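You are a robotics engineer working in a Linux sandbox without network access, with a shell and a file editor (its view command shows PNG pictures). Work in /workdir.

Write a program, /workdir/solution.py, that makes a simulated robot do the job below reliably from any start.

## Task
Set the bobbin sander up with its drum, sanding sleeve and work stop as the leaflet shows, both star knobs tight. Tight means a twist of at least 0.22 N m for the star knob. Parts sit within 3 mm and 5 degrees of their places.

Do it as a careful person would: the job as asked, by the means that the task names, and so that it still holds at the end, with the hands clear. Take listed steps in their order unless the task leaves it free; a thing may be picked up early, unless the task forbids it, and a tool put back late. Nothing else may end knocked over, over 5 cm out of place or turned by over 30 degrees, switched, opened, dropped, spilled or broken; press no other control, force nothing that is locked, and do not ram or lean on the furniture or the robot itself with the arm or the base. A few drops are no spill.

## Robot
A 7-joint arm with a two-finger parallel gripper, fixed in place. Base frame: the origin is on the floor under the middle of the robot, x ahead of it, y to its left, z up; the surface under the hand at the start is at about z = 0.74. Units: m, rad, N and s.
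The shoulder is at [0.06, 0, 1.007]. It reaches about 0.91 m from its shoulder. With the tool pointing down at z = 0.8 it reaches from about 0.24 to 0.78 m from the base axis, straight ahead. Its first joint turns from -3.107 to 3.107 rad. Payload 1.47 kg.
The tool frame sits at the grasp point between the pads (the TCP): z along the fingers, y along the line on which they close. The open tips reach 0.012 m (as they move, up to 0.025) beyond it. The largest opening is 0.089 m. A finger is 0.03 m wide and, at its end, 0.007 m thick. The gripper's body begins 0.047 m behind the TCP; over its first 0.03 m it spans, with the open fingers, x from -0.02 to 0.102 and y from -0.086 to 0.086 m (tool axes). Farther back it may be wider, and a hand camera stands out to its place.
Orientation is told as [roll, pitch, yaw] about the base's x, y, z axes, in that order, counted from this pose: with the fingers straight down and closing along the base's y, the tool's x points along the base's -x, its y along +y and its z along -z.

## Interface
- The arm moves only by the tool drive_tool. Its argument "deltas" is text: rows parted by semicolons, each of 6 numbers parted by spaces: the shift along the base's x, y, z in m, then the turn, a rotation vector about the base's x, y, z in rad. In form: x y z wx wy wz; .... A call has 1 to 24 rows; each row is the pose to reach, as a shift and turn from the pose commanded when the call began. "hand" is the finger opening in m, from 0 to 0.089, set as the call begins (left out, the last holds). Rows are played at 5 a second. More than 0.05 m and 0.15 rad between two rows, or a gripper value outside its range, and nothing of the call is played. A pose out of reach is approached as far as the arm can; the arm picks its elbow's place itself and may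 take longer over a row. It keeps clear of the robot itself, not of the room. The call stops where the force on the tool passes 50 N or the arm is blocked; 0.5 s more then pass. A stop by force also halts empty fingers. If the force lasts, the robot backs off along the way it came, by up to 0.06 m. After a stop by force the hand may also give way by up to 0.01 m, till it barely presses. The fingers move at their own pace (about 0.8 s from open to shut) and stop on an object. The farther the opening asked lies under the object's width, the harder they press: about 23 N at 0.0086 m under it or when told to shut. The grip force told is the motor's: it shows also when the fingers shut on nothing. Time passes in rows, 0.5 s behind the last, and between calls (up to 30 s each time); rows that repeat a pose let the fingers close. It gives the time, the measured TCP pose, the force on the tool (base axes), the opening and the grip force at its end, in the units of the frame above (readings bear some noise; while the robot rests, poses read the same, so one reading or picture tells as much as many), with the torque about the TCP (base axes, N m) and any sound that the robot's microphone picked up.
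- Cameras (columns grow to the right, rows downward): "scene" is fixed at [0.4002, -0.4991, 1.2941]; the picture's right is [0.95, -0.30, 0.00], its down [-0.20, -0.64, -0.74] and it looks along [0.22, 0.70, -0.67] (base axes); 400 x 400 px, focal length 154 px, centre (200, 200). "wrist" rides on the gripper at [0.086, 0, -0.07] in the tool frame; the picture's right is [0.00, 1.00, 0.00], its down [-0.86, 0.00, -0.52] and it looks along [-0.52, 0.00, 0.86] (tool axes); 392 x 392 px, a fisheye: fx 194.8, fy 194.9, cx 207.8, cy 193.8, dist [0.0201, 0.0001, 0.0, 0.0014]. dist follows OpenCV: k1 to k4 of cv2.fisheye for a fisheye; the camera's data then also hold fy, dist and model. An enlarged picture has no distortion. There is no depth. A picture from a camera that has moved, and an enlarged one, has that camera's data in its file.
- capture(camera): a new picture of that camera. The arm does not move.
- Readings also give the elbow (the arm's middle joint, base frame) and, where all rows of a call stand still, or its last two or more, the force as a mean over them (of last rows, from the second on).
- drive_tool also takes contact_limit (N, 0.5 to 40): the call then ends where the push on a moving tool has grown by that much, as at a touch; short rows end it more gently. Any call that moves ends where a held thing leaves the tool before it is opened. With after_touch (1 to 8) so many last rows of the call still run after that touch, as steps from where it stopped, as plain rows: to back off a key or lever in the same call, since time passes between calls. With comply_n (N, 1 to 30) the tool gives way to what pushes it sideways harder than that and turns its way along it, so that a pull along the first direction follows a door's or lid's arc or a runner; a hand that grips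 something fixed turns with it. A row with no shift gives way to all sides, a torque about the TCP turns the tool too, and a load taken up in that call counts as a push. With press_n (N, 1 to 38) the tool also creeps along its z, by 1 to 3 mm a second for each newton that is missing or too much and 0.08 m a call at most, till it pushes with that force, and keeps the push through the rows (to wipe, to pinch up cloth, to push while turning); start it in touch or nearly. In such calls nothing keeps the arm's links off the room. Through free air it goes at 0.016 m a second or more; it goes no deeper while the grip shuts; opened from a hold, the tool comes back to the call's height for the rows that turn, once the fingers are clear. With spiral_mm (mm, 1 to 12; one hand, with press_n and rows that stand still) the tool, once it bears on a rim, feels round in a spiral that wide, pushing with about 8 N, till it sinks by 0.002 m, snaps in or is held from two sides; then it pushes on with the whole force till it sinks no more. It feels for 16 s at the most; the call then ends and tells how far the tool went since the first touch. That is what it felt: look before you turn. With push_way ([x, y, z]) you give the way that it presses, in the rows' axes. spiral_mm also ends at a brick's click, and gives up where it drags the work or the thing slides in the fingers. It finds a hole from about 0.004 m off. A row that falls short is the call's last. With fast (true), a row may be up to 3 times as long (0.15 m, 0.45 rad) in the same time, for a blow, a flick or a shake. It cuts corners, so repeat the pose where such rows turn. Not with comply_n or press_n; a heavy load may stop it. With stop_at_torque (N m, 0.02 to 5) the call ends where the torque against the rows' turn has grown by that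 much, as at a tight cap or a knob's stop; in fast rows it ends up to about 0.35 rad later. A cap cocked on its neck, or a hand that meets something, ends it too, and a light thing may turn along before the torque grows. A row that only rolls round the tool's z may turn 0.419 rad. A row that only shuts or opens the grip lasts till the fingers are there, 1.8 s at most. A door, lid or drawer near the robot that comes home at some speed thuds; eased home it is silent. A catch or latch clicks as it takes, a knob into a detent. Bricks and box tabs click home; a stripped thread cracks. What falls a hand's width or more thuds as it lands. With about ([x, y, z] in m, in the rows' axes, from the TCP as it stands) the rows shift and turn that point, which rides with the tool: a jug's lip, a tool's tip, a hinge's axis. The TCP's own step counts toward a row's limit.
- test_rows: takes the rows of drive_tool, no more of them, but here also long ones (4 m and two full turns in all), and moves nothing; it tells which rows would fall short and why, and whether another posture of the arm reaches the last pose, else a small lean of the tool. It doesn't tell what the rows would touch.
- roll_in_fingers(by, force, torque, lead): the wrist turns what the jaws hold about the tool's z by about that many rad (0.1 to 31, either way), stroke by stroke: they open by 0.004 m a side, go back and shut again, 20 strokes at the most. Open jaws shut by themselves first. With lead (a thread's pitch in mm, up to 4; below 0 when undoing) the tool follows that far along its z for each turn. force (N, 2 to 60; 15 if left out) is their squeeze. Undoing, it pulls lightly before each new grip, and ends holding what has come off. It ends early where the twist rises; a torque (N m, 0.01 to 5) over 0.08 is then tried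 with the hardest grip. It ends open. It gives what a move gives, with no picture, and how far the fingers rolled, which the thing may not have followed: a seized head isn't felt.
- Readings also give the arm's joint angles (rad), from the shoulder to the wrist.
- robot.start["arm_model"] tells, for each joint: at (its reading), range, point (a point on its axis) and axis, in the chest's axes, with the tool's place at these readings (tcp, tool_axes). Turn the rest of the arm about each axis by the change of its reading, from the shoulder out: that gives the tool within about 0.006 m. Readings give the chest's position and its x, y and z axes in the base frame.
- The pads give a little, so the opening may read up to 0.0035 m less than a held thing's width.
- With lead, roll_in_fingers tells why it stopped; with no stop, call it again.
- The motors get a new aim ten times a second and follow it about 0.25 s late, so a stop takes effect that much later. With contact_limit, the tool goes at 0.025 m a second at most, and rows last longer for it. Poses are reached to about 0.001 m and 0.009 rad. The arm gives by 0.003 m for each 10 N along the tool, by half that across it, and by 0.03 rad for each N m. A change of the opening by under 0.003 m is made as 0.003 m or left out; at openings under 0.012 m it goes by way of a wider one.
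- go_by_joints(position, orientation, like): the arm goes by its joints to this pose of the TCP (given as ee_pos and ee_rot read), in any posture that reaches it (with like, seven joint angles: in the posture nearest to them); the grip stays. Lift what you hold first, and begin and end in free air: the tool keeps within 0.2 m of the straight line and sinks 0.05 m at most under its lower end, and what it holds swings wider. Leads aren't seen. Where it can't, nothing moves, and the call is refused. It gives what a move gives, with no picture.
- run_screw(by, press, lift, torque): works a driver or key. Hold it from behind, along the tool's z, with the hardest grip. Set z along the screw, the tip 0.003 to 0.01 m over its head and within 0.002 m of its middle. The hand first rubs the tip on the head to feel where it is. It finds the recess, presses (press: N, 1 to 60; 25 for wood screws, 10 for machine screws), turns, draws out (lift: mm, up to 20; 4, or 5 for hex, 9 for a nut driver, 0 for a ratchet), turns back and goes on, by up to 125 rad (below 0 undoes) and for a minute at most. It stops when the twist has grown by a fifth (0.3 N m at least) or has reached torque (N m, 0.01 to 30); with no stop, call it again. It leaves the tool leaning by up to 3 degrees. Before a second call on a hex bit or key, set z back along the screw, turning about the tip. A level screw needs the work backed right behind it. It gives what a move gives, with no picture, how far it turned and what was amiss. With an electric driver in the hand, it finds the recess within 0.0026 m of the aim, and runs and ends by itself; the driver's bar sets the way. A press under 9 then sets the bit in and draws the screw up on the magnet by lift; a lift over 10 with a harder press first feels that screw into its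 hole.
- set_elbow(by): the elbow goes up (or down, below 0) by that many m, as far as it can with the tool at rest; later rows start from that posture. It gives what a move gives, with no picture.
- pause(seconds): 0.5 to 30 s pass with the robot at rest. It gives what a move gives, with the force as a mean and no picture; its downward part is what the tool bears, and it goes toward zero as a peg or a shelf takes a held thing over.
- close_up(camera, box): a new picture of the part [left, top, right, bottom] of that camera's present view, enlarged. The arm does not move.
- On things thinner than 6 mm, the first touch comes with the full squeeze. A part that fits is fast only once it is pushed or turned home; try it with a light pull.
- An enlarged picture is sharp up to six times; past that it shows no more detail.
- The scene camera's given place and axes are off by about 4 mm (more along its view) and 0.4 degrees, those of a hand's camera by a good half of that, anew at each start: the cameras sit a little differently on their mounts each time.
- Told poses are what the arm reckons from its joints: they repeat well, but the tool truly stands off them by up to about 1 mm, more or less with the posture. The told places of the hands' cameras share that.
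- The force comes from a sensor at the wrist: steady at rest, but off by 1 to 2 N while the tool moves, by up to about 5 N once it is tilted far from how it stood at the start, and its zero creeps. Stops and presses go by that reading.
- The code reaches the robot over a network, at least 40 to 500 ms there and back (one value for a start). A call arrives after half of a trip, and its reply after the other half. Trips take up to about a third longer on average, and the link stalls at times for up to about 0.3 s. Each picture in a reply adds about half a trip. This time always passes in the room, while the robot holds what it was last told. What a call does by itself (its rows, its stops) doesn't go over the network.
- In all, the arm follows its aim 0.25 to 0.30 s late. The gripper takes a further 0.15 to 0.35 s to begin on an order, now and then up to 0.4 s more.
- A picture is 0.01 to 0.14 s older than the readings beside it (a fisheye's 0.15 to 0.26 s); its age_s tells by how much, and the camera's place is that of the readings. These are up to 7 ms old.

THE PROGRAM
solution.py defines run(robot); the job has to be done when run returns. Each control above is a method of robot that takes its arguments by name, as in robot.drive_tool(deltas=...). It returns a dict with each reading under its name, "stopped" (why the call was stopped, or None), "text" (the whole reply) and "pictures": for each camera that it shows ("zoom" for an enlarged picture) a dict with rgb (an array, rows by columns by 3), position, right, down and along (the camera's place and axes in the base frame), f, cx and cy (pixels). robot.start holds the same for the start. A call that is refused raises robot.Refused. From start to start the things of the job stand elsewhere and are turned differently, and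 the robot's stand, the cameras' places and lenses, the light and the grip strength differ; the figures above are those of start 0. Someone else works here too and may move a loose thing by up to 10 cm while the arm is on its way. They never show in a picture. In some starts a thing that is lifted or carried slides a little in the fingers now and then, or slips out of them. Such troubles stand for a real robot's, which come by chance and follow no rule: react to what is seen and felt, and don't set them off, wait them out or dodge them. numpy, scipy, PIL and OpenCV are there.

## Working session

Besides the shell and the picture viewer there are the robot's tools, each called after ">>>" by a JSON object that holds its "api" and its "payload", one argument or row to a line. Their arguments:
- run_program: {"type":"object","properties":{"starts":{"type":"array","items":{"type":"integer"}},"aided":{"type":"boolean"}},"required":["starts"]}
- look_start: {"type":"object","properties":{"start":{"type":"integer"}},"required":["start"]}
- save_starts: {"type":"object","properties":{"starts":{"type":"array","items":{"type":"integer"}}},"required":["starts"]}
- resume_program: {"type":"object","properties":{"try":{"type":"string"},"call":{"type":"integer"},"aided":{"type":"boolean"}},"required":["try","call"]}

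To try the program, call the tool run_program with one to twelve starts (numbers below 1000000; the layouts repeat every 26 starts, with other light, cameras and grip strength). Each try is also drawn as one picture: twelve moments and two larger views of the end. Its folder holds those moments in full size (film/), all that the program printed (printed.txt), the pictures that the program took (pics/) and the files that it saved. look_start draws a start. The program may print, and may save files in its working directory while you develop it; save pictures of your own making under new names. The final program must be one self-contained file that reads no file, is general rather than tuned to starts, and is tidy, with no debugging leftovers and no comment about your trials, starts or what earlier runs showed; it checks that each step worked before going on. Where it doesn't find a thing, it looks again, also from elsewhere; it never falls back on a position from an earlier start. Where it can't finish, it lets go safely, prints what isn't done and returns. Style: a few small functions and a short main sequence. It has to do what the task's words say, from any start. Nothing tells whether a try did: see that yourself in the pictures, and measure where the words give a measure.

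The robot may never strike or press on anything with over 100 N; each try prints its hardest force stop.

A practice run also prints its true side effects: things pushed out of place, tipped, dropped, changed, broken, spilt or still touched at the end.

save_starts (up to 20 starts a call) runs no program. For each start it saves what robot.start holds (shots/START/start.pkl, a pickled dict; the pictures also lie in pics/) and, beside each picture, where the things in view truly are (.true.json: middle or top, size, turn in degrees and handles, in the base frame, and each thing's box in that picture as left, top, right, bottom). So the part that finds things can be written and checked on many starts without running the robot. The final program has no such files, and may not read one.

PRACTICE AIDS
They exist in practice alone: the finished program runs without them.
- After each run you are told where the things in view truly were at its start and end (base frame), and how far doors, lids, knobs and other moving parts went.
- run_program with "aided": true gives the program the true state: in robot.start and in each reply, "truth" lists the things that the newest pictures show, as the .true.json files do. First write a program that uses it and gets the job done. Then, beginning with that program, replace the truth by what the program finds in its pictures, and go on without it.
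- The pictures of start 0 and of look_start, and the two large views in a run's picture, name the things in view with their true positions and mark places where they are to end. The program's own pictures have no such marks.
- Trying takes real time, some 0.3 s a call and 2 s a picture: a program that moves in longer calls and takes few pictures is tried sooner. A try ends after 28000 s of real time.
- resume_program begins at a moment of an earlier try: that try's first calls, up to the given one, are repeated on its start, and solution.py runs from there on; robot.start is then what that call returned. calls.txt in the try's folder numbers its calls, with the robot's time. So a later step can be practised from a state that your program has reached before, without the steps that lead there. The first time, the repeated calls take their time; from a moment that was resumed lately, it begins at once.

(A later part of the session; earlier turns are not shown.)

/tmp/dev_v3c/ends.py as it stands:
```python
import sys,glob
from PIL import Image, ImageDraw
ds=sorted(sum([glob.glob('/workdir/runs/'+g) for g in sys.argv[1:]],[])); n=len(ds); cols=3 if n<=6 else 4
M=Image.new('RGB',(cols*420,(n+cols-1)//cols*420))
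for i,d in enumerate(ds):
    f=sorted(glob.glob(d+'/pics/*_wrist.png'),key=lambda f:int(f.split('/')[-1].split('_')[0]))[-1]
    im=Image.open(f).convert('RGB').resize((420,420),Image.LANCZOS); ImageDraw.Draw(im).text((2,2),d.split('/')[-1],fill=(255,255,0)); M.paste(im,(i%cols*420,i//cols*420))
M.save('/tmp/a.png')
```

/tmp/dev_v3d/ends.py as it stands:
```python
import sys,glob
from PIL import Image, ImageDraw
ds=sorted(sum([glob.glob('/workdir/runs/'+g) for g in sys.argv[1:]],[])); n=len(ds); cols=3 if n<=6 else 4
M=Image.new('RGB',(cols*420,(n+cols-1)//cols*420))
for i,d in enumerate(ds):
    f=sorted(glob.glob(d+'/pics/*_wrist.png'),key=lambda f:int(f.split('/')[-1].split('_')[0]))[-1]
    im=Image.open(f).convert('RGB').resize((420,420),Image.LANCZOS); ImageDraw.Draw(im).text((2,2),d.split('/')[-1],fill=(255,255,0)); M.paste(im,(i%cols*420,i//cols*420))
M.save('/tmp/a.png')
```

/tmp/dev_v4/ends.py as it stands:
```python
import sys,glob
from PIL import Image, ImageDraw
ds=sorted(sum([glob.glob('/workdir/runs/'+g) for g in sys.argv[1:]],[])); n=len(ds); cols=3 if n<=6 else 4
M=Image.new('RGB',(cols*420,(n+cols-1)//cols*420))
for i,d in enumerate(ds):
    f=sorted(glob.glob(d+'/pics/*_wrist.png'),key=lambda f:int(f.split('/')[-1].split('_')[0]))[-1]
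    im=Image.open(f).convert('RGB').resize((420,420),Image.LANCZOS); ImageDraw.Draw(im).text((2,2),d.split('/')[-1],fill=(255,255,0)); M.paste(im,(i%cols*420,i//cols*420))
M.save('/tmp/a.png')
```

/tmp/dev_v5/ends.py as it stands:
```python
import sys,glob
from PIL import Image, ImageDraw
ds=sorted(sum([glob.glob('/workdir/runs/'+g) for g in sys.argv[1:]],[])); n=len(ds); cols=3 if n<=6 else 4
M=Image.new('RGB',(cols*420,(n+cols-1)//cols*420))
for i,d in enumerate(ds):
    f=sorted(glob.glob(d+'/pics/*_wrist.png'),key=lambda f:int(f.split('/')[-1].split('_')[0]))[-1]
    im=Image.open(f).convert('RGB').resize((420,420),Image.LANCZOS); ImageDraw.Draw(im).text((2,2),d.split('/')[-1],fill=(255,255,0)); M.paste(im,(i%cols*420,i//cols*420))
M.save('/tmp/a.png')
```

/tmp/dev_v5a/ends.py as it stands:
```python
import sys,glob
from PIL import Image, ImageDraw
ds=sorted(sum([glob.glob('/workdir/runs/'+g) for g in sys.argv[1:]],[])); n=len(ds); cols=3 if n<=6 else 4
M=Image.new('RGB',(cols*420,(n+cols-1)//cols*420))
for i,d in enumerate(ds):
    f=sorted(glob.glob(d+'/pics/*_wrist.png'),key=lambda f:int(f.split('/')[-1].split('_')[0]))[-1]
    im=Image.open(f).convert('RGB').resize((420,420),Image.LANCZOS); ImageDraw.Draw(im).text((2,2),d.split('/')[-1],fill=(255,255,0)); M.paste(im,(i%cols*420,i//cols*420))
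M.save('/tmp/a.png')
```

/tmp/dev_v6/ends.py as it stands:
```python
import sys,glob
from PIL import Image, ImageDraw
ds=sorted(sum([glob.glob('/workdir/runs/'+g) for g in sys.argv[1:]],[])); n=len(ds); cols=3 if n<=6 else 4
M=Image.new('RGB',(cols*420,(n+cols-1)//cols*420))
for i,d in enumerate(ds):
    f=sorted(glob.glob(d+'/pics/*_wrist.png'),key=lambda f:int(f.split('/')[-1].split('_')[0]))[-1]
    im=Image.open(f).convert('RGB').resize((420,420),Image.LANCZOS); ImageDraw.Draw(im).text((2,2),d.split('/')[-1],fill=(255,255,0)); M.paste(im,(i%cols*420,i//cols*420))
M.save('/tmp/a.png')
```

View /workdir/runs/071_start68/film.png

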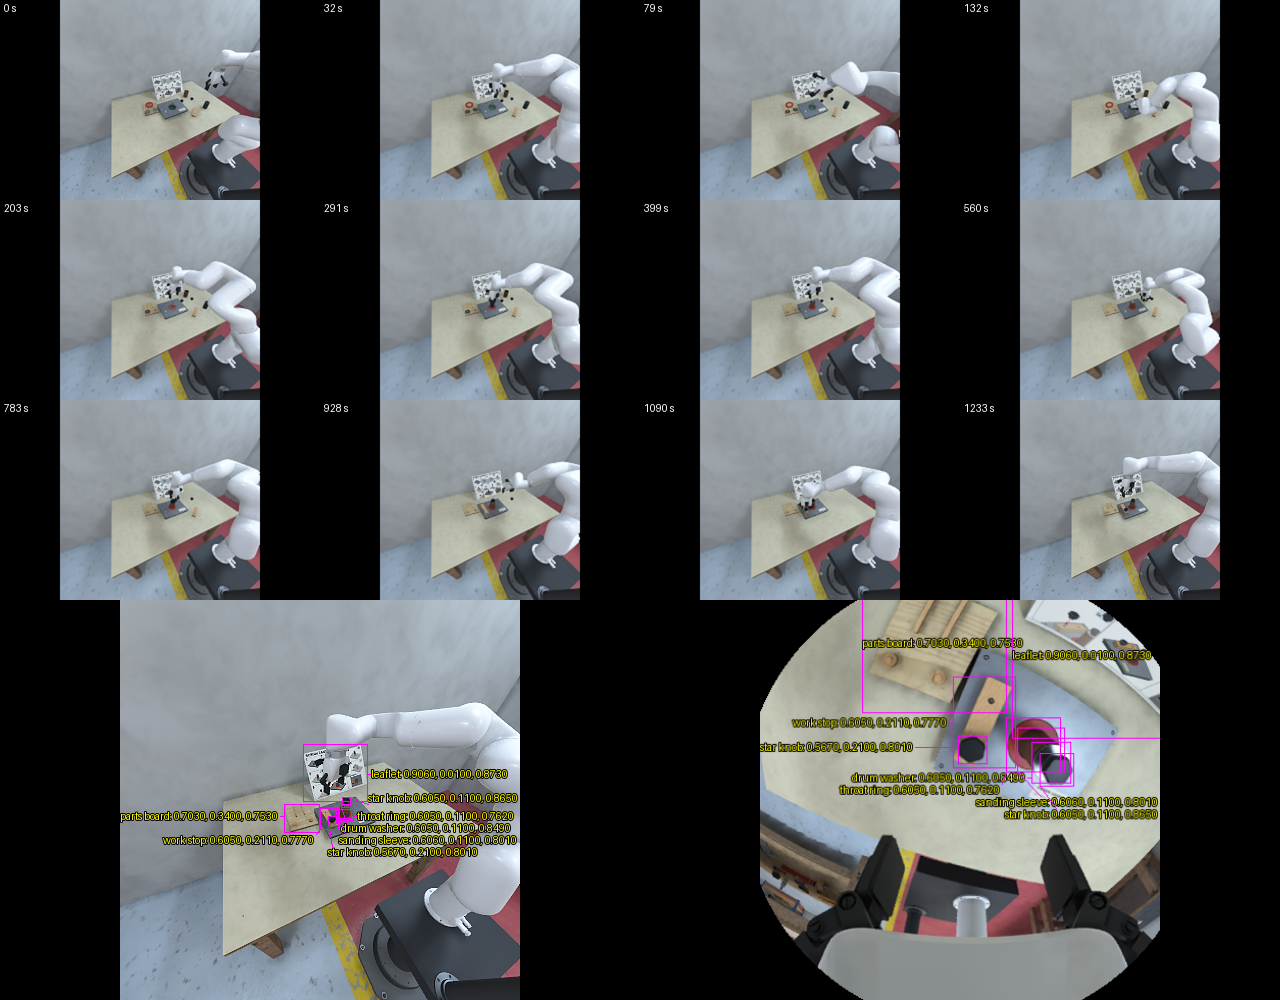

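View /tmp/a.png

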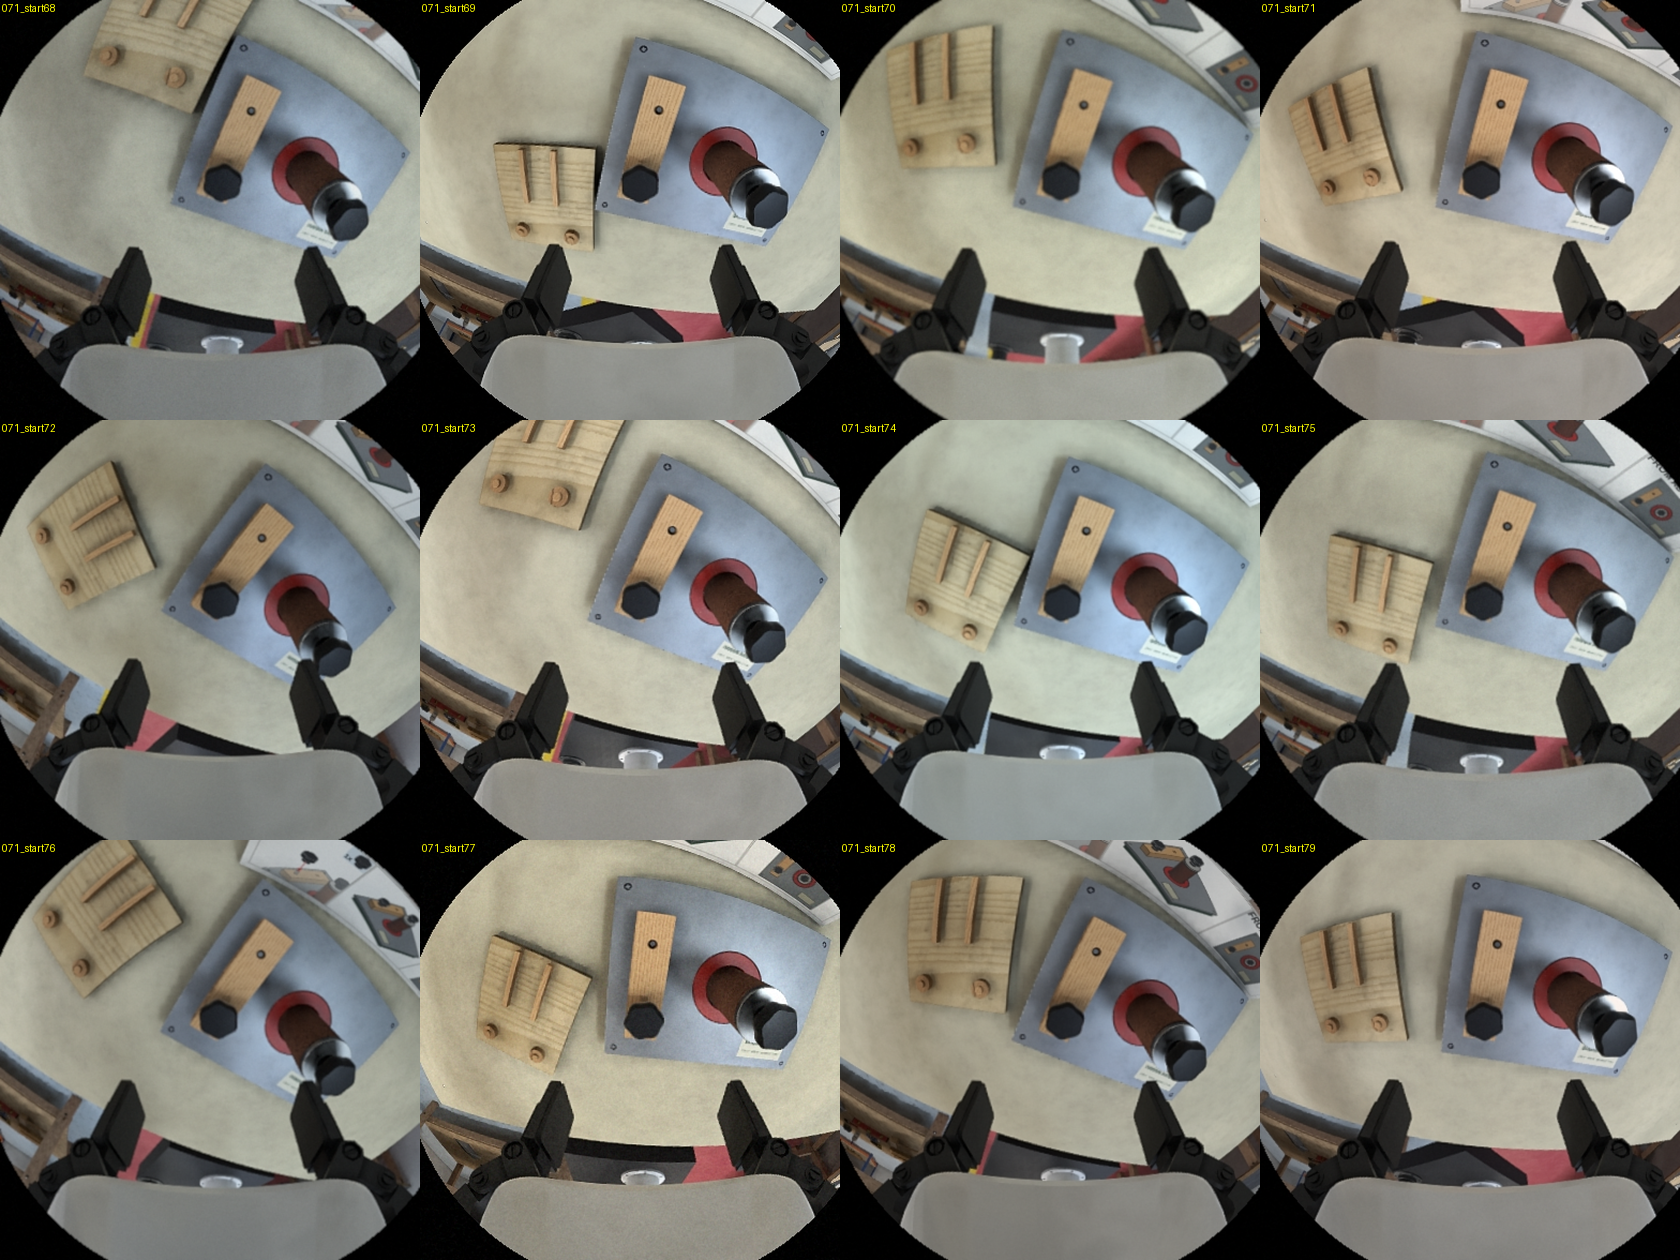

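>>> {"api": "run_program", "payload": {
  "starts": [80,81,82,83,84,85,86,87,88,89,90,91]
}}

```text
start 80: the program ran to its end; ended at 1392 s after 521 calls; force stops 0; side effects: none; picture: runs/072_start80/film.png
truly, at the start (base frame, m): drum washer middle [0.482, 0.308, 0.765], turned -84.0 degrees; throat ring middle [0.582, 0.274, 0.766], turned -84.0 degrees; rubber drum middle [0.493, -0.353, 0.785], turned -114.0 degrees; sanding sleeve middle [0.58, -0.323, 0.785], turned 146.0 degrees; drum washer middle [0.49, 0.22, 0.765], turned -84.0 degrees; work stop middle [0.558, -0.209, 0.751], turned -61.0 degrees; star knob middle [0.698, -0.247, 0.753], turned 90.0 degrees; star knob middle [0.4, -0.198, 0.753], turned 94.0 degrees
truly, at the end (base frame, m): drum washer middle [0.605, 0.011, 0.849], turned -106.0 degrees; throat ring middle [0.605, 0.011, 0.762], turned -157.0 degrees; sanding sleeve middle [0.605, 0.01, 0.801], turned 172.0 degrees; work stop middle [0.606, 0.111, 0.777], turned -90.0 degrees; star knob middle [0.567, 0.11, 0.801], turned 75.0 degrees; star knob middle [0.605, 0.01, 0.865], turned 93.0 degrees; parts board middle [0.54, 0.27, 0.753], turned -84.0 degrees; leaflet middle [0.88, -0.046, 0.873], turned -81.0 degrees
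Trying again, as the star knob slipped out of the fingers.
Trying again, as the star knob had to be drawn clear.
Trying again, as the spindle's star knob needs another hold.
Trying again, as the stud's star knob needs another hold.
The sander is set up.

start 81: the program ran to its end; ended at 1068 s after 412 calls; force stops 0; side effects: none; picture: runs/072_start81/film.png
truly, at the start (base frame, m): drum washer middle [0.416, 0.299, 0.765], turned -72.0 degrees; throat ring middle [0.522, 0.287, 0.766], turned -72.0 degrees; rubber drum middle [0.76, -0.233, 0.785], turned -102.0 degrees; sanding sleeve middle [0.351, -0.28, 0.785], turned -73.0 degrees; drum washer middle [0.443, 0.215, 0.765], turned -72.0 degrees; work stop middle [0.604, -0.212, 0.751], turned 120.0 degrees; star knob middle [0.606, -0.333, 0.753], turned 123.0 degrees; star knob middle [0.495, -0.307, 0.753], turned -20.0 degrees; parts board middle [0.481, 0.274, 0.753], turned -72.0 degrees
truly, at the end (base frame, m): drum washer middle [0.605, 0.01, 0.849], turned -91.0 degrees; throat ring middle [0.605, 0.01, 0.762], turned -82.0 degrees; sanding sleeve middle [0.605, 0.01, 0.801], turned -33.0 degrees; work stop middle [0.605, 0.11, 0.777], turned 90.0 degrees; star knob middle [0.567, 0.11, 0.801], turned -168.0 degrees; star knob middle [0.605, 0.01, 0.865], turned -25.0 degrees; parts board middle [0.481, 0.274, 0.753], turned -72.0 degrees; leaflet middle [0.853, 0.109, 0.873], turned -73.0 degrees
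The sander is set up.

start 82: the program ran to its end; ended at 1095 s after 433 calls; force stops 0; side effects: none; picture: runs/072_start82/film.png
truly, at the start (base frame, m): drum washer middle [0.55, 0.322, 0.765], turned -114.0 degrees; throat ring middle [0.62, 0.242, 0.766], turned -114.0 degrees; rubber drum middle [0.492, -0.248, 0.785], turned -89.0 degrees; sanding sleeve middle [0.373, -0.453, 0.785], turned -53.0 degrees; drum washer middle [0.514, 0.242, 0.765], turned -114.0 degrees; work stop middle [0.661, -0.258, 0.751], turned 13.0 degrees; star knob middle [0.343, -0.3, 0.753], turned 113.0 degrees; star knob middle [0.594, -0.502, 0.753], turned -176.0 degrees
truly, at the end (base frame, m): drum washer middle [0.555, -0.04, 0.849], turned -163.0 degrees; throat ring middle [0.556, -0.04, 0.762], turned -135.0 degrees; sanding sleeve middle [0.555, -0.039, 0.801], turned 7.0 degrees; work stop middle [0.554, 0.06, 0.777], turned 90.0 degrees; star knob middle [0.555, -0.04, 0.865], turned 145.0 degrees; star knob middle [0.517, 0.06, 0.801], turned -125.0 degrees; parts board middle [0.581, 0.26, 0.753], turned -114.0 degrees; leaflet middle [0.837, 0.044, 0.873], turned -91.0 degrees
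Trying again, as the stud's star knob needs another hold.
The sander is set up.

start 83: the program ran to its end; ended at 1327 s after 497 calls; force stops 0; side effects: none; picture: runs/072_start83/film.png
truly, at the start (base frame, m): drum washer middle [0.559, 0.409, 0.765], turned -104.0 degrees; throat ring middle [0.643, 0.343, 0.766], turned -104.0 degrees; rubber drum middle [0.45, -0.333, 0.785], turned 119.0 degrees; sanding sleeve middle [0.836, -0.247, 0.785], turned 67.0 degrees; drum washer middle [0.538, 0.323, 0.765], turned -104.0 degrees; work stop middle [0.567, -0.131, 0.751], turned -112.0 degrees; star knob middle [0.635, -0.33, 0.753], turned 126.0 degrees; star knob middle [0.44, -0.212, 0.753], turned -13.0 degrees
truly, at the end (base frame, m): drum washer middle [0.605, 0.06, 0.849], turned -123.0 degrees; throat ring middle [0.605, 0.061, 0.762], turned -112.0 degrees; sanding sleeve middle [0.605, 0.06, 0.801], turned 108.0 degrees; work stop middle [0.606, 0.161, 0.777], turned -90.0 degrees; star knob middle [0.567, 0.16, 0.801], turned -166.0 degrees; star knob middle [0.605, 0.06, 0.865], turned -34.0 degrees; parts board middle [0.601, 0.353, 0.753], turned -104.0 degrees; leaflet middle [0.892, 0.164, 0.873], turned -93.0 degrees
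The sander is set up.

start 84: the program ran to its end; ended at 1422 s after 561 calls; force stops 0; side effects: none; picture: runs/072_start84/film.png
truly, at the start (base frame, m): drum washer middle [0.258, 0.61, 0.765], turned -30.0 degrees; throat ring middle [0.345, 0.671, 0.766], turned -30.0 degrees; rubber drum middle [0.704, 0.164, 0.785], turned 116.0 degrees; sanding sleeve middle [0.783, 0.25, 0.785], turned 48.0 degrees; drum washer middle [0.334, 0.565, 0.765], turned -30.0 degrees; work stop middle [0.611, 0.296, 0.751], turned -50.0 degrees; star knob middle [0.729, 0.09, 0.753], turned 153.0 degrees; star knob middle [0.484, 0.146, 0.753], turned 18.0 degrees
truly, at the end (base frame, m): throat ring middle [0.492, 0.435, 0.762], turned -17.0 degrees; sanding sleeve middle [0.492, 0.435, 0.801], turned 74.0 degrees; drum washer middle [0.491, 0.435, 0.849], turned -64.0 degrees; work stop middle [0.42, 0.506, 0.777], turned -45.0 degrees; star knob middle [0.394, 0.479, 0.801], turned 177.0 degrees; star knob middle [0.491, 0.435, 0.865], turned 15.0 degrees; parts board middle [0.324, 0.635, 0.753], turned -30.0 degrees; leaflet middle [0.708, 0.625, 0.873], turned -46.0 degrees
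Trying again, as the rubber drum slipped out of the fingers.
Trying again, as the rubber drum does not go on.
The sander is set up.

start 85: the program ran to its end; ended at 1135 s after 413 calls; force stops 0; side effects: none; picture: runs/072_start85/film.png
truly, at the start (base frame, m): drum washer middle [0.577, 0.403, 0.765], turned -65.0 degrees; throat ring middle [0.684, 0.404, 0.766], turned -65.0 degrees; rubber drum middle [0.596, -0.152, 0.785], turned -95.0 degrees; sanding sleeve middle [0.488, -0.298, 0.785], turned 107.0 degrees; drum washer middle [0.614, 0.323, 0.765], turned -65.0 degrees; work stop middle [0.447, -0.11, 0.751], turned 136.0 degrees; star knob middle [0.691, -0.223, 0.753], turned -161.0 degrees; star knob middle [0.288, -0.181, 0.753], turned 106.0 degrees
truly, at the end (base frame, m): throat ring middle [0.555, 0.11, 0.762], turned -96.0 degrees; sanding sleeve middle [0.556, 0.11, 0.801], turned 158.0 degrees; drum washer middle [0.555, 0.111, 0.849], turned -96.0 degrees; work stop middle [0.555, 0.211, 0.777], turned 90.0 degrees; star knob middle [0.555, 0.11, 0.865], turned -131.0 degrees; star knob middle [0.517, 0.21, 0.801], turned 135.0 degrees; parts board middle [0.645, 0.386, 0.753], turned -65.0 degrees; leaflet middle [0.831, 0.048, 0.873], turned -93.0 degrees
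The sander is set up.

start 86: the program ran to its end; ended at 1067 s after 403 calls; force stops 0; side effects: none; picture: runs/072_start86/film.png
truly, at the start (base frame, m): drum washer middle [0.5, 0.276, 0.765], turned -82.0 degrees; throat ring middle [0.602, 0.245, 0.766], turned -82.0 degrees; rubber drum middle [0.557, -0.431, 0.785], turned 165.0 degrees; sanding sleeve middle [0.413, -0.076, 0.785], turned -109.0 degrees; drum washer middle [0.512, 0.189, 0.765], turned -82.0 degrees; work stop middle [0.5, -0.247, 0.751], turned -100.0 degrees; star knob middle [0.517, -0.326, 0.753], turned 109.0 degrees; star knob middle [0.693, -0.292, 0.753], turned 160.0 degrees
truly, at the end (base frame, m): drum washer middle [0.605, -0.04, 0.849], turned -132.0 degrees; throat ring middle [0.605, -0.04, 0.762], turned -121.0 degrees; sanding sleeve middle [0.605, -0.04, 0.801], turned -100.0 degrees; work stop middle [0.604, 0.061, 0.777], turned -90.0 degrees; star knob middle [0.567, 0.06, 0.801], turned 108.0 degrees; star knob middle [0.605, -0.04, 0.865], turned 150.0 degrees; parts board middle [0.56, 0.24, 0.753], turned -82.0 degrees; leaflet middle [0.868, 0.03, 0.873], turned -106.0 degrees
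The sander is set up.

start 87: the program ran to its end; ended at 1150 s after 420 calls; force stops 0; side effects: none; picture: runs/072_start87/film.png
truly, at the start (base frame, m): drum washer middle [0.422, 0.42, 0.765], turned -111.0 degrees; throat ring middle [0.497, 0.344, 0.766], turned -111.0 degrees; rubber drum middle [0.412, -0.108, 0.785], turned 93.0 degrees; sanding sleeve middle [0.682, -0.099, 0.785], turned 153.0 degrees; drum washer middle [0.39, 0.338, 0.765], turned -111.0 degrees; work stop middle [0.544, -0.09, 0.751], turned 77.0 degrees; star knob middle [0.582, -0.171, 0.753], turned -9.0 degrees; star knob middle [0.362, 0.071, 0.753], turned -122.0 degrees
truly, at the end (base frame, m): drum washer middle [0.555, 0.11, 0.849], turned -165.0 degrees; throat ring middle [0.555, 0.11, 0.762], turned -122.0 degrees; sanding sleeve middle [0.555, 0.11, 0.801], turned 165.0 degrees; work stop middle [0.556, 0.21, 0.777], turned 90.0 degrees; star knob middle [0.517, 0.21, 0.801], turned 13.0 degrees; star knob middle [0.555, 0.11, 0.865], turned -126.0 degrees; parts board middle [0.457, 0.36, 0.753], turned -111.0 degrees; leaflet middle [0.776, 0.187, 0.873], turned -94.0 degrees
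The sander is set up.

start 88: the program ran to its end; ended at 1121 s after 427 calls; force stops 0; side effects: none; picture: runs/072_start88/film.png
truly, at the start (base frame, m): drum washer middle [0.048, 0.662, 0.765], turned -39.0 degrees; throat ring middle [0.143, 0.71, 0.766], turned -39.0 degrees; rubber drum middle [0.322, 0.198, 0.785], turned -121.0 degrees; sanding sleeve middle [0.631, 0.413, 0.785], turned -40.0 degrees; drum washer middle [0.117, 0.607, 0.765], turned -39.0 degrees; work stop middle [0.262, 0.334, 0.751], turned -127.0 degrees; star knob middle [0.463, 0.237, 0.753], turned 164.0 degrees; star knob middle [0.76, 0.461, 0.753], turned -45.0 degrees
truly, at the end (base frame, m): drum washer middle [0.385, 0.541, 0.849], turned -70.0 degrees; throat ring middle [0.385, 0.541, 0.762], turned -74.0 degrees; sanding sleeve middle [0.386, 0.541, 0.801], turned -34.0 degrees; work stop middle [0.314, 0.612, 0.777], turned 135.0 degrees; star knob middle [0.385, 0.541, 0.865], turned 156.0 degrees; star knob middle [0.288, 0.585, 0.801], turned -2.0 degrees; parts board middle [0.117, 0.677, 0.753], turned -39.0 degrees; leaflet middle [0.513, 0.804, 0.873], turned -56.0 degrees
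Trying again, as the stud's star knob needs another hold.
The sander is set up.

start 89: the program ran to its end; ended at 1206 s after 476 calls; force stops 0; side effects: none; picture: runs/072_start89/film.png
truly, at the start (base frame, m): drum washer middle [0.583, 0.538, 0.765], turned -113.0 degrees; throat ring middle [0.654, 0.459, 0.766], turned -113.0 degrees; rubber drum middle [0.716, -0.052, 0.785], turned 76.0 degrees; sanding sleeve middle [0.6, -0.26, 0.785], turned 13.0 degrees; drum washer middle [0.548, 0.457, 0.765], turned -113.0 degrees; work stop middle [0.423, -0.166, 0.751], turned -138.0 degrees; star knob middle [0.546, 0.036, 0.753], turned 161.0 degrees; star knob middle [0.325, 0.036, 0.753], turned -75.0 degrees
truly, at the end (base frame, m): drum washer middle [0.555, 0.21, 0.849], turned -125.0 degrees; throat ring middle [0.555, 0.21, 0.762], turned -114.0 degrees; sanding sleeve middle [0.555, 0.21, 0.801], turned 64.0 degrees; work stop middle [0.555, 0.311, 0.777], turned -90.0 degrees; star knob middle [0.555, 0.21, 0.865], turned -124.0 degrees; star knob middle [0.517, 0.31, 0.801], turned -25.0 degrees; parts board middle [0.616, 0.477, 0.753], turned -113.0 degrees; leaflet middle [0.855, 0.255, 0.873], turned -89.0 degrees
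Trying again, as the washer slipped out of the fingers.
Trying again, as the throat ring slipped out of the fingers.
Trying again, as the fingers touched something beside the star knob.
The sander is set up.

start 90: the program ran to its end; ended at 1273 s after 459 calls; force stops 0; side effects: none; picture: runs/072_start90/film.png
truly, at the start (base frame, m): drum washer middle [0.595, 0.404, 0.765], turned -89.0 degrees; throat ring middle [0.693, 0.361, 0.766], turned -89.0 degrees; rubber drum middle [0.587, -0.12, 0.785], turned 179.0 degrees; sanding sleeve middle [0.533, -0.252, 0.785], turned -104.0 degrees; drum washer middle [0.596, 0.316, 0.765], turned -89.0 degrees; work stop middle [0.368, -0.192, 0.751], turned 132.0 degrees; star knob middle [0.41, -0.343, 0.753], turned -77.0 degrees; star knob middle [0.716, -0.231, 0.753], turned -149.0 degrees; parts board middle [0.65, 0.361, 0.753], turned -89.0 degrees
truly, at the end (base frame, m): drum washer middle [0.605, 0.06, 0.849], turned -113.0 degrees; throat ring middle [0.605, 0.06, 0.762], turned -121.0 degrees; sanding sleeve middle [0.605, 0.061, 0.801], turned -74.0 degrees; work stop middle [0.605, 0.16, 0.777], turned 90.0 degrees; star knob middle [0.567, 0.16, 0.801], turned -47.0 degrees; star knob middle [0.605, 0.06, 0.865], turned -153.0 degrees; parts board middle [0.65, 0.361, 0.753], turned -89.0 degrees; leaflet middle [0.889, 0.076, 0.873], turned -80.0 degrees
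Trying again, as the washer slipped out of the fingers.
Trying again, as the star knob is not seen between the fingers.
The sander is set up.

start 91: the program ran to its end; ended at 1203 s after 418 calls; force stops 0; side effects: none; picture: runs/072_start91/film.png
truly, at the start (base frame, m): drum washer middle [0.522, 0.401, 0.765], turned -59.0 degrees; throat ring middle [0.627, 0.413, 0.766], turned -59.0 degrees; rubber drum middle [0.727, -0.236, 0.785], turned 34.0 degrees; sanding sleeve middle [0.275, -0.207, 0.785], turned -146.0 degrees; drum washer middle [0.567, 0.326, 0.765], turned -59.0 degrees; work stop middle [0.439, -0.129, 0.751], turned 171.0 degrees; star knob middle [0.514, -0.283, 0.753], turned 108.0 degrees; star knob middle [0.564, -0.092, 0.753], turned -142.0 degrees
truly, at the end (base frame, m): drum washer middle [0.555, 0.11, 0.849], turned -101.0 degrees; throat ring middle [0.555, 0.11, 0.762], turned -60.0 degrees; sanding sleeve middle [0.555, 0.11, 0.801], turned -84.0 degrees; work stop middle [0.555, 0.211, 0.777], turned -90.0 degrees; star knob middle [0.517, 0.21, 0.801], turned 134.0 degrees; star knob middle [0.555, 0.11, 0.865], turned -130.0 degrees; parts board middle [0.591, 0.391, 0.753], turned -59.0 degrees; leaflet middle [0.824, 0.151, 0.873], turned -91.0 degrees
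The sander is set up.
```

```bash
cd /workdir; python3 dev/ends.py '072_*'; cmp solution.py runs/072_start80/solution.py && echo same
```

```text
same
```

View /tmp/a.png

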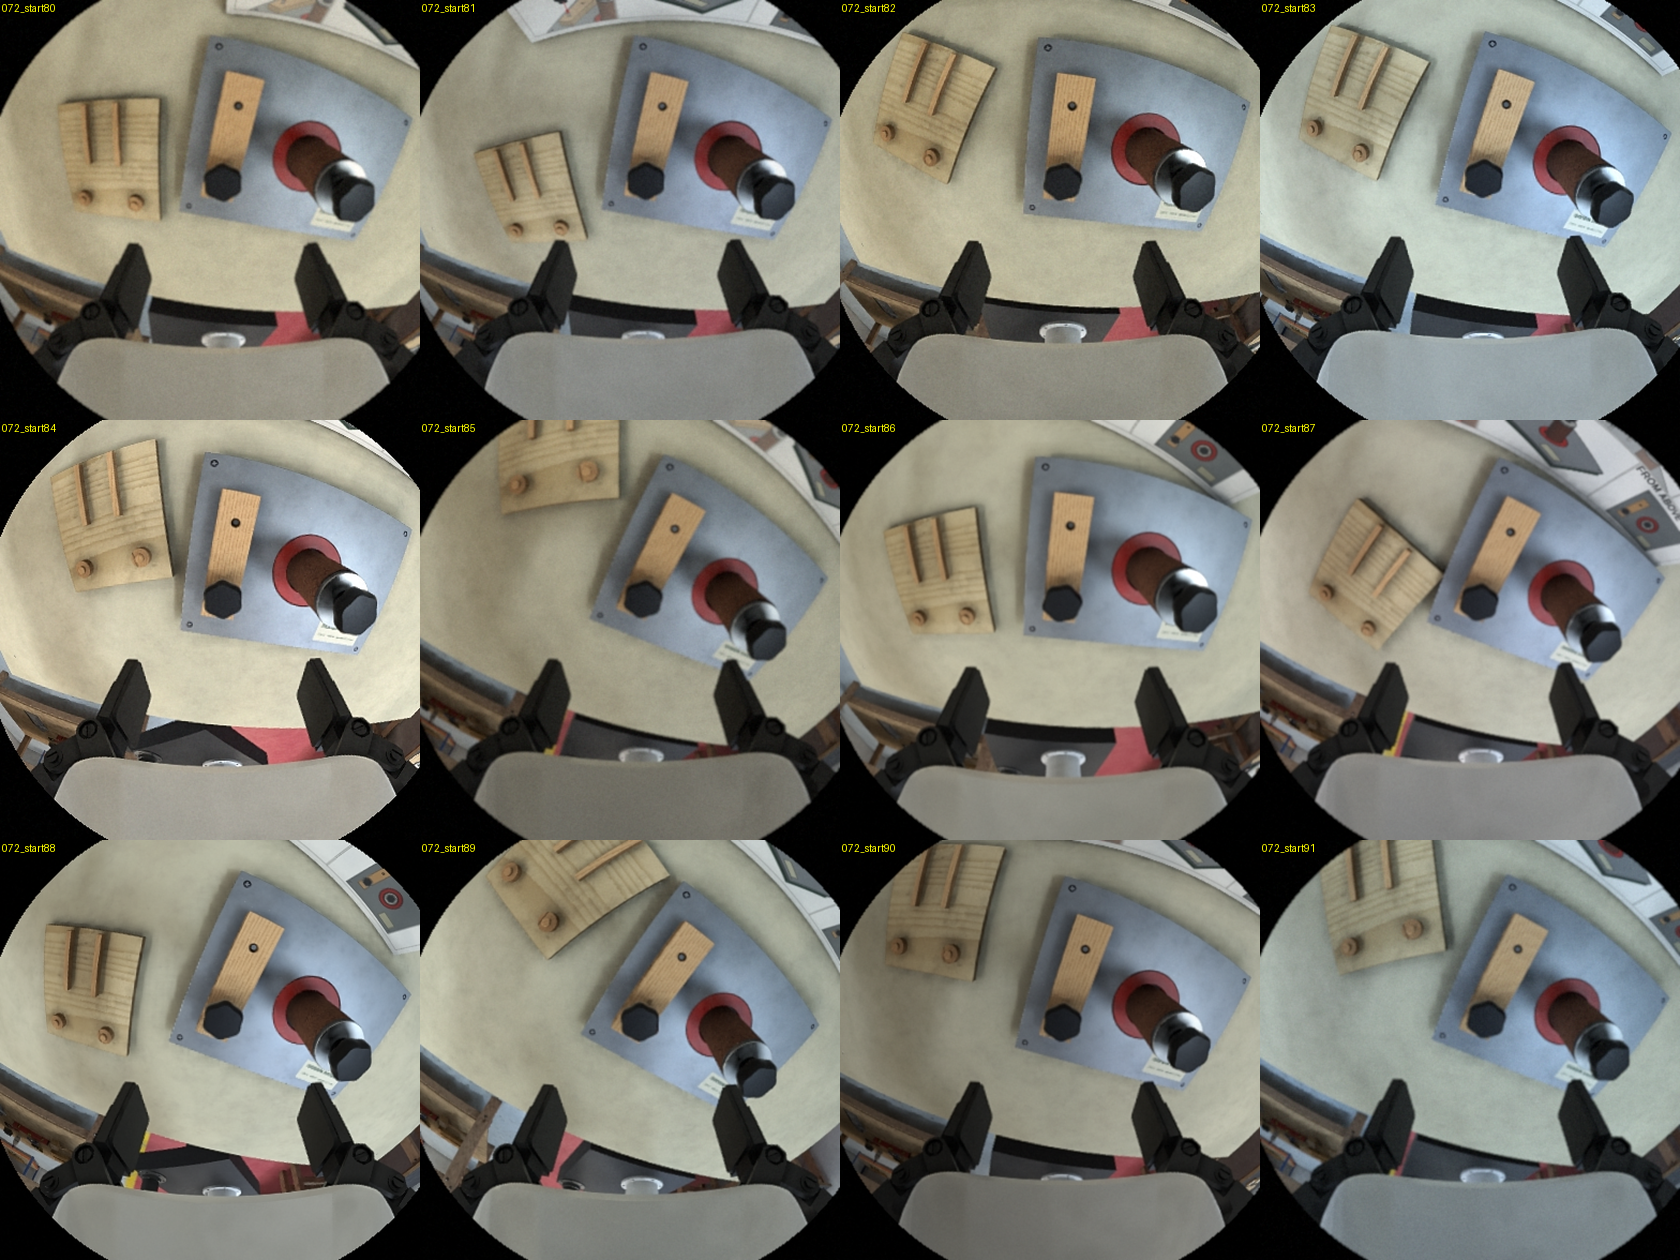

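>>> {"api": "run_program", "payload": {
  "starts": [92,93,94,95,96,97,98,99]
}}

```text
start 92: the program ran to its end; ended at 1331 s after 475 calls; force stops 0; side effects: none; picture: runs/073_start92/film.png
truly, at the start (base frame, m): drum washer middle [0.447, 0.309, 0.765], turned -62.0 degrees; throat ring middle [0.554, 0.315, 0.766], turned -62.0 degrees; rubber drum middle [0.487, -0.21, 0.785], turned 77.0 degrees; sanding sleeve middle [0.765, -0.288, 0.785], turned -62.0 degrees; drum washer middle [0.488, 0.231, 0.765], turned -62.0 degrees; work stop middle [0.648, -0.162, 0.751], turned 86.0 degrees; star knob middle [0.459, -0.054, 0.753], turned -96.0 degrees; star knob middle [0.345, -0.222, 0.753], turned -84.0 degrees; parts board middle [0.516, 0.296, 0.753], turned -62.0 degrees
truly, at the end (base frame, m): drum washer middle [0.605, 0.01, 0.849], turned -81.0 degrees; throat ring middle [0.605, 0.01, 0.762], turned -74.0 degrees; sanding sleeve middle [0.605, 0.01, 0.801], turned -32.0 degrees; work stop middle [0.606, 0.11, 0.777], turned 90.0 degrees; star knob middle [0.605, 0.01, 0.865], turned -152.0 degrees; star knob middle [0.567, 0.11, 0.801], turned -46.0 degrees; parts board middle [0.516, 0.296, 0.753], turned -62.0 degrees; leaflet middle [0.866, 0.102, 0.873], turned -98.0 degrees
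Trying again, as the washer slipped out of the fingers.
Trying again, as the work stop had to be drawn clear.
The sander is set up.

start 93: the program ran to its end; ended at 1061 s after 415 calls; force stops 0; side effects: none; picture: runs/073_start93/film.png
truly, at the start (base frame, m): drum washer middle [0.136, 0.648, 0.765], turned -45.0 degrees; throat ring middle [0.236, 0.684, 0.766], turned -45.0 degrees; rubber drum middle [0.474, 0.168, 0.785], turned -70.0 degrees; sanding sleeve middle [0.657, 0.221, 0.785], turned -95.0 degrees; drum washer middle [0.198, 0.585, 0.765], turned -45.0 degrees; work stop middle [0.618, 0.393, 0.751], turned -137.0 degrees; star knob middle [0.51, 0.349, 0.753], turned 110.0 degrees; star knob middle [0.752, 0.157, 0.753], turned -137.0 degrees
truly, at the end (base frame, m): drum washer middle [0.456, 0.54, 0.849], turned -89.0 degrees; throat ring middle [0.456, 0.541, 0.762], turned -60.0 degrees; sanding sleeve middle [0.456, 0.541, 0.801], turned -69.0 degrees; work stop middle [0.386, 0.612, 0.777], turned -45.0 degrees; star knob middle [0.456, 0.541, 0.865], turned 11.0 degrees; star knob middle [0.359, 0.585, 0.801], turned -61.0 degrees; parts board middle [0.206, 0.654, 0.753], turned -45.0 degrees; leaflet middle [0.605, 0.732, 0.873], turned -32.0 degrees
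The sander is set up.

start 94: the program ran to its end; ended at 1253 s after 439 calls; force stops 0; side effects: none; picture: runs/073_start94/film.png
truly, at the start (base frame, m): drum washer middle [0.651, 0.387, 0.765], turned -93.0 degrees; throat ring middle [0.746, 0.338, 0.766], turned -93.0 degrees; rubber drum middle [0.463, -0.247, 0.785], turned -95.0 degrees; sanding sleeve middle [0.728, -0.167, 0.785], turned -169.0 degrees; drum washer middle [0.646, 0.3, 0.765], turned -93.0 degrees; work stop middle [0.454, -0.092, 0.751], turned 37.0 degrees; star knob middle [0.658, -0.059, 0.753], turned -59.0 degrees; star knob middle [0.639, -0.201, 0.753], turned 12.0 degrees
truly, at the end (base frame, m): drum washer middle [0.605, 0.11, 0.849], turned -124.0 degrees; throat ring middle [0.605, 0.11, 0.762], turned -133.0 degrees; sanding sleeve middle [0.606, 0.111, 0.801], turned -139.0 degrees; work stop middle [0.605, 0.211, 0.777], turned 90.0 degrees; star knob middle [0.605, 0.11, 0.865], turned -61.0 degrees; star knob middle [0.567, 0.21, 0.801], turned 75.0 degrees; parts board middle [0.703, 0.34, 0.753], turned -93.0 degrees; leaflet middle [0.906, 0.01, 0.873], turned -87.0 degrees
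Trying again, as the star knob had to be drawn clear.
Trying again, as the star knob is not seen between the fingers.
The sander is set up.

start 95: the program ran to its end; ended at 1180 s after 442 calls; force stops 0; side effects: none; picture: runs/073_start95/film.png
truly, at the start (base frame, m): drum washer middle [0.138, 0.524, 0.765], turned -38.0 degrees; throat ring middle [0.232, 0.574, 0.766], turned -38.0 degrees; rubber drum middle [0.353, 0.276, 0.785], turned -24.0 degrees; sanding sleeve middle [0.721, 0.181, 0.785], turned 134.0 degrees; drum washer middle [0.207, 0.47, 0.765], turned -38.0 degrees; work stop middle [0.531, 0.097, 0.751], turned 64.0 degrees; star knob middle [0.62, 0.313, 0.753], turned 165.0 degrees; star knob middle [0.43, 0.161, 0.753], turned -48.0 degrees; parts board middle [0.206, 0.54, 0.753], turned -38.0 degrees
truly, at the end (base frame, m): drum washer middle [0.456, 0.47, 0.849], turned -71.0 degrees; throat ring middle [0.456, 0.47, 0.762], turned -96.0 degrees; sanding sleeve middle [0.456, 0.471, 0.801], turned 159.0 degrees; work stop middle [0.386, 0.541, 0.777], turned 135.0 degrees; star knob middle [0.456, 0.47, 0.865], turned 135.0 degrees; star knob middle [0.359, 0.514, 0.801], turned -3.0 degrees; parts board middle [0.206, 0.54, 0.753], turned -38.0 degrees; leaflet middle [0.605, 0.725, 0.873], turned -46.0 degrees
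The sander is set up.

start 96: the program ran to its end; ended at 1146 s after 386 calls; force stops 0; side effects: none; picture: runs/073_start96/film.png
truly, at the start (base frame, m): drum washer middle [0.539, 0.366, 0.765], turned -75.0 degrees; throat ring middle [0.644, 0.348, 0.766], turned -75.0 degrees; rubber drum middle [0.46, -0.069, 0.785], turned 154.0 degrees; sanding sleeve middle [0.58, -0.348, 0.785], turned 8.0 degrees; drum washer middle [0.561, 0.28, 0.765], turned -75.0 degrees; work stop middle [0.687, -0.275, 0.751], turned -91.0 degrees; star knob middle [0.542, -0.161, 0.753], turned 17.0 degrees; star knob middle [0.614, -0.184, 0.753], turned -30.0 degrees
truly, at the end (base frame, m): drum washer middle [0.605, 0.06, 0.849], turned -94.0 degrees; throat ring middle [0.604, 0.06, 0.762], turned -63.0 degrees; sanding sleeve middle [0.605, 0.06, 0.801], turned 38.0 degrees; work stop middle [0.604, 0.161, 0.777], turned -90.0 degrees; star knob middle [0.605, 0.06, 0.865], turned 31.0 degrees; star knob middle [0.567, 0.16, 0.801], turned 12.0 degrees; parts board middle [0.603, 0.337, 0.753], turned -75.0 degrees; leaflet middle [0.85, 0.099, 0.873], turned -99.0 degrees
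The sander is set up.

start 97: the program ran to its end; ended at 1149 s after 440 calls; force stops 0; side effects: none; picture: runs/073_start97/film.png
truly, at the start (base frame, m): drum washer middle [0.139, 0.61, 0.765], turned -22.0 degrees; throat ring middle [0.216, 0.683, 0.766], turned -22.0 degrees; rubber drum middle [0.539, 0.153, 0.785], turned 9.0 degrees; sanding sleeve middle [0.598, 0.359, 0.785], turned -133.0 degrees; drum washer middle [0.221, 0.577, 0.765], turned -22.0 degrees; work stop middle [0.637, 0.08, 0.751], turned -67.0 degrees; star knob middle [0.38, 0.312, 0.753], turned -84.0 degrees; star knob middle [0.791, 0.323, 0.753], turned -145.0 degrees
truly, at the end (base frame, m): drum washer middle [0.456, 0.471, 0.849], turned -65.0 degrees; throat ring middle [0.456, 0.47, 0.762], turned -37.0 degrees; sanding sleeve middle [0.455, 0.47, 0.801], turned -119.0 degrees; work stop middle [0.385, 0.541, 0.777], turned -45.0 degrees; star knob middle [0.456, 0.47, 0.865], turned -106.0 degrees; star knob middle [0.359, 0.514, 0.801], turned -122.0 degrees; parts board middle [0.2, 0.644, 0.753], turned -22.0 degrees; leaflet middle [0.657, 0.636, 0.873], turned -37.0 degrees
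Trying again, as the spindle's star knob needs another hold.
The sander is set up.

start 98: the program ran to its end; ended at 1118 s after 450 calls; force stops 0; side effects: none; picture: runs/073_start98/film.png
truly, at the start (base frame, m): drum washer middle [0.494, 0.622, 0.765], turned -126.0 degrees; throat ring middle [0.546, 0.529, 0.766], turned -126.0 degrees; rubber drum middle [0.431, 0.088, 0.785], turned -143.0 degrees; sanding sleeve middle [0.573, -0.07, 0.785], turned 66.0 degrees; drum washer middle [0.442, 0.551, 0.765], turned -126.0 degrees; work stop middle [0.458, -0.048, 0.751], turned 11.0 degrees; star knob middle [0.768, -0.075, 0.753], turned 24.0 degrees; star knob middle [0.528, -0.22, 0.753], turned 72.0 degrees; parts board middle [0.512, 0.554, 0.753], turned -126.0 degrees
truly, at the end (base frame, m): drum washer middle [0.605, 0.26, 0.849], turned -168.0 degrees; throat ring middle [0.605, 0.26, 0.762], turned -166.0 degrees; sanding sleeve middle [0.605, 0.26, 0.801], turned 98.0 degrees; work stop middle [0.606, 0.361, 0.777], turned 90.0 degrees; star knob middle [0.605, 0.26, 0.865], turned 54.0 degrees; star knob middle [0.567, 0.36, 0.801], turned 153.0 degrees; parts board middle [0.512, 0.554, 0.753], turned -126.0 degrees; leaflet middle [0.892, 0.304, 0.873], turned -80.0 degrees
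Trying again, as the washer slipped out of the fingers.
The sander is set up.

start 99: the program ran to its end; ended at 1053 s after 396 calls; force stops 0; side effects: none; picture: runs/073_start99/film.png
truly, at the start (base frame, m): drum washer middle [0.575, 0.429, 0.765], turned -88.0 degrees; throat ring middle [0.674, 0.388, 0.766], turned -88.0 degrees; rubber drum middle [0.55, -0.135, 0.785], turned 52.0 degrees; sanding sleeve middle [0.55, -0.315, 0.785], turned -155.0 degrees; drum washer middle [0.579, 0.341, 0.765], turned -88.0 degrees; work stop middle [0.452, -0.117, 0.751], turned 10.0 degrees; star knob middle [0.676, -0.283, 0.753], turned -140.0 degrees; star knob middle [0.471, -0.315, 0.753], turned -179.0 degrees
truly, at the end (base frame, m): drum washer middle [0.555, 0.11, 0.849], turned -128.0 degrees; throat ring middle [0.555, 0.11, 0.762], turned -121.0 degrees; sanding sleeve middle [0.554, 0.111, 0.801], turned -104.0 degrees; work stop middle [0.554, 0.211, 0.777], turned 90.0 degrees; star knob middle [0.555, 0.11, 0.865], turned -125.0 degrees; star knob middle [0.517, 0.21, 0.801], turned -117.0 degrees; parts board middle [0.631, 0.387, 0.753], turned -88.0 degrees; leaflet middle [0.844, 0.087, 0.873], turned -88.0 degrees
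The sander is set up.
```

```bash
cd /workdir; python3 dev/ends.py '073_*'; cmp solution.py runs/073_start99/solution.py && cmp solution.py runs/071_start68/solution.py && echo same; cat runs/07[123]_*/printed.txt | sort | uniq -c | sort -rn; echo "tries with slips: $(grep -l slipped runs/07[123]_*/printed.txt | wc -l)"; echo "tries with retries: $(grep -l 'Trying again' runs/07[123]_*/printed.txt | wc -l)"; grep -n -i -E 'trial|practice|debug|start [0-9]|earlier run|todo|truth|open\(' solution.py; grep -n '^\s*#' solution.py | cut -c1-140; tail -22 solution.py
```

```text
same
     32 The sander is set up.
      6 Trying again, as the washer slipped out of the fingers.
      4 Trying again, as the star knob is not seen between the fingers.
      4 Trying again, as the spindle's star knob needs another hold.
      3 Trying again, as the stud's star knob needs another hold.
      3 Trying again, as the star knob had to be drawn clear.
      1 Trying again, as the work stop needs another hold.
      1 Trying again, as the work stop had to be drawn clear.
      1 Trying again, as the washer is not seen between the fingers.
      1 Trying again, as the throat ring slipped out of the fingers.
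      1 Trying again, as the star knob slipped out of the fingers.
      1 Trying again, as the rubber drum slipped out of the fingers.
      1 Trying again, as the rubber drum does not go on.
      1 Trying again, as the fingers touched something beside the star knob.
tries with slips: 8
tries with retries: 16
29:# A picture that shows too little can also make the arithmetic on it fail.
33:# ---------------------------------------------------------------- geometry
120:# ---------------------------------------------------------------- the hand's shape, in tool axes
206:# ---------------------------------------------------------------- pictures
269:# ---------------------------------------------------------------- the arm
366:# ---------------------------------------------------------------- colours
414:# ---------------------------------------------------------------- the sander
415:# Its frame lies on the spindle's axis in the top of the plate, x to the back and y toward the stud.
518:# ---------------------------------------------------------------- the parts
519:# A part's frame lies at its middle, with z up as it is fitted.
569:# ---------------------------------------------------------------- fitting a part to a picture
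663:# ---------------------------------------------------------------- finding things on the bench
947:# ---------------------------------------------------------------- keeping clear
1043:# ---------------------------------------------------------------- looking round
1148:# ---------------------------------------------------------------- taking a part
1150:# The width between the pads and the opening asked for the grip (the sleeve has to stay round); then, the best first:
1151:# the openings for the approach, the points to grip in the part's frame, how far the pads' lowest corner goes under
1152:# them, and the leans of the hand.
1164:# More holds for toppled parts, each by its lean and by where the point to grip then lies in tool axes.
1387:# ---------------------------------------------------------------- fitting a part
1392:# The middle of a seat, how far over it the part is seen, and the part's axis.
1652:# ---------------------------------------------------------------- the job
            bench.forget(bench.fitted[-1])
            return
        except MISHAPS as trouble:
            print(f"Trying again, as {trouble}.")
            let_go(arm, bench, step)
    raise Trouble(f"the {step.name} could not be fitted")


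# ---------------------------------------------------------------- the job

def run(robot):
    arm, remaining = Arm(robot), list(STEPS)
    try:
        bench = survey(arm)
        while remaining:
            fit(arm, bench, remaining[0])
            remaining.pop(0)
        print("The sander is set up.")
    except MISHAPS as trouble:
        print(f"Stopped, as {trouble}. Not done:", ", ".join(step.name for step in remaining))
    with suppress(Trouble):
        arm.move(within_reach(raised(arm.pose, max(0, 1.02 - arm.position[2]))))
```

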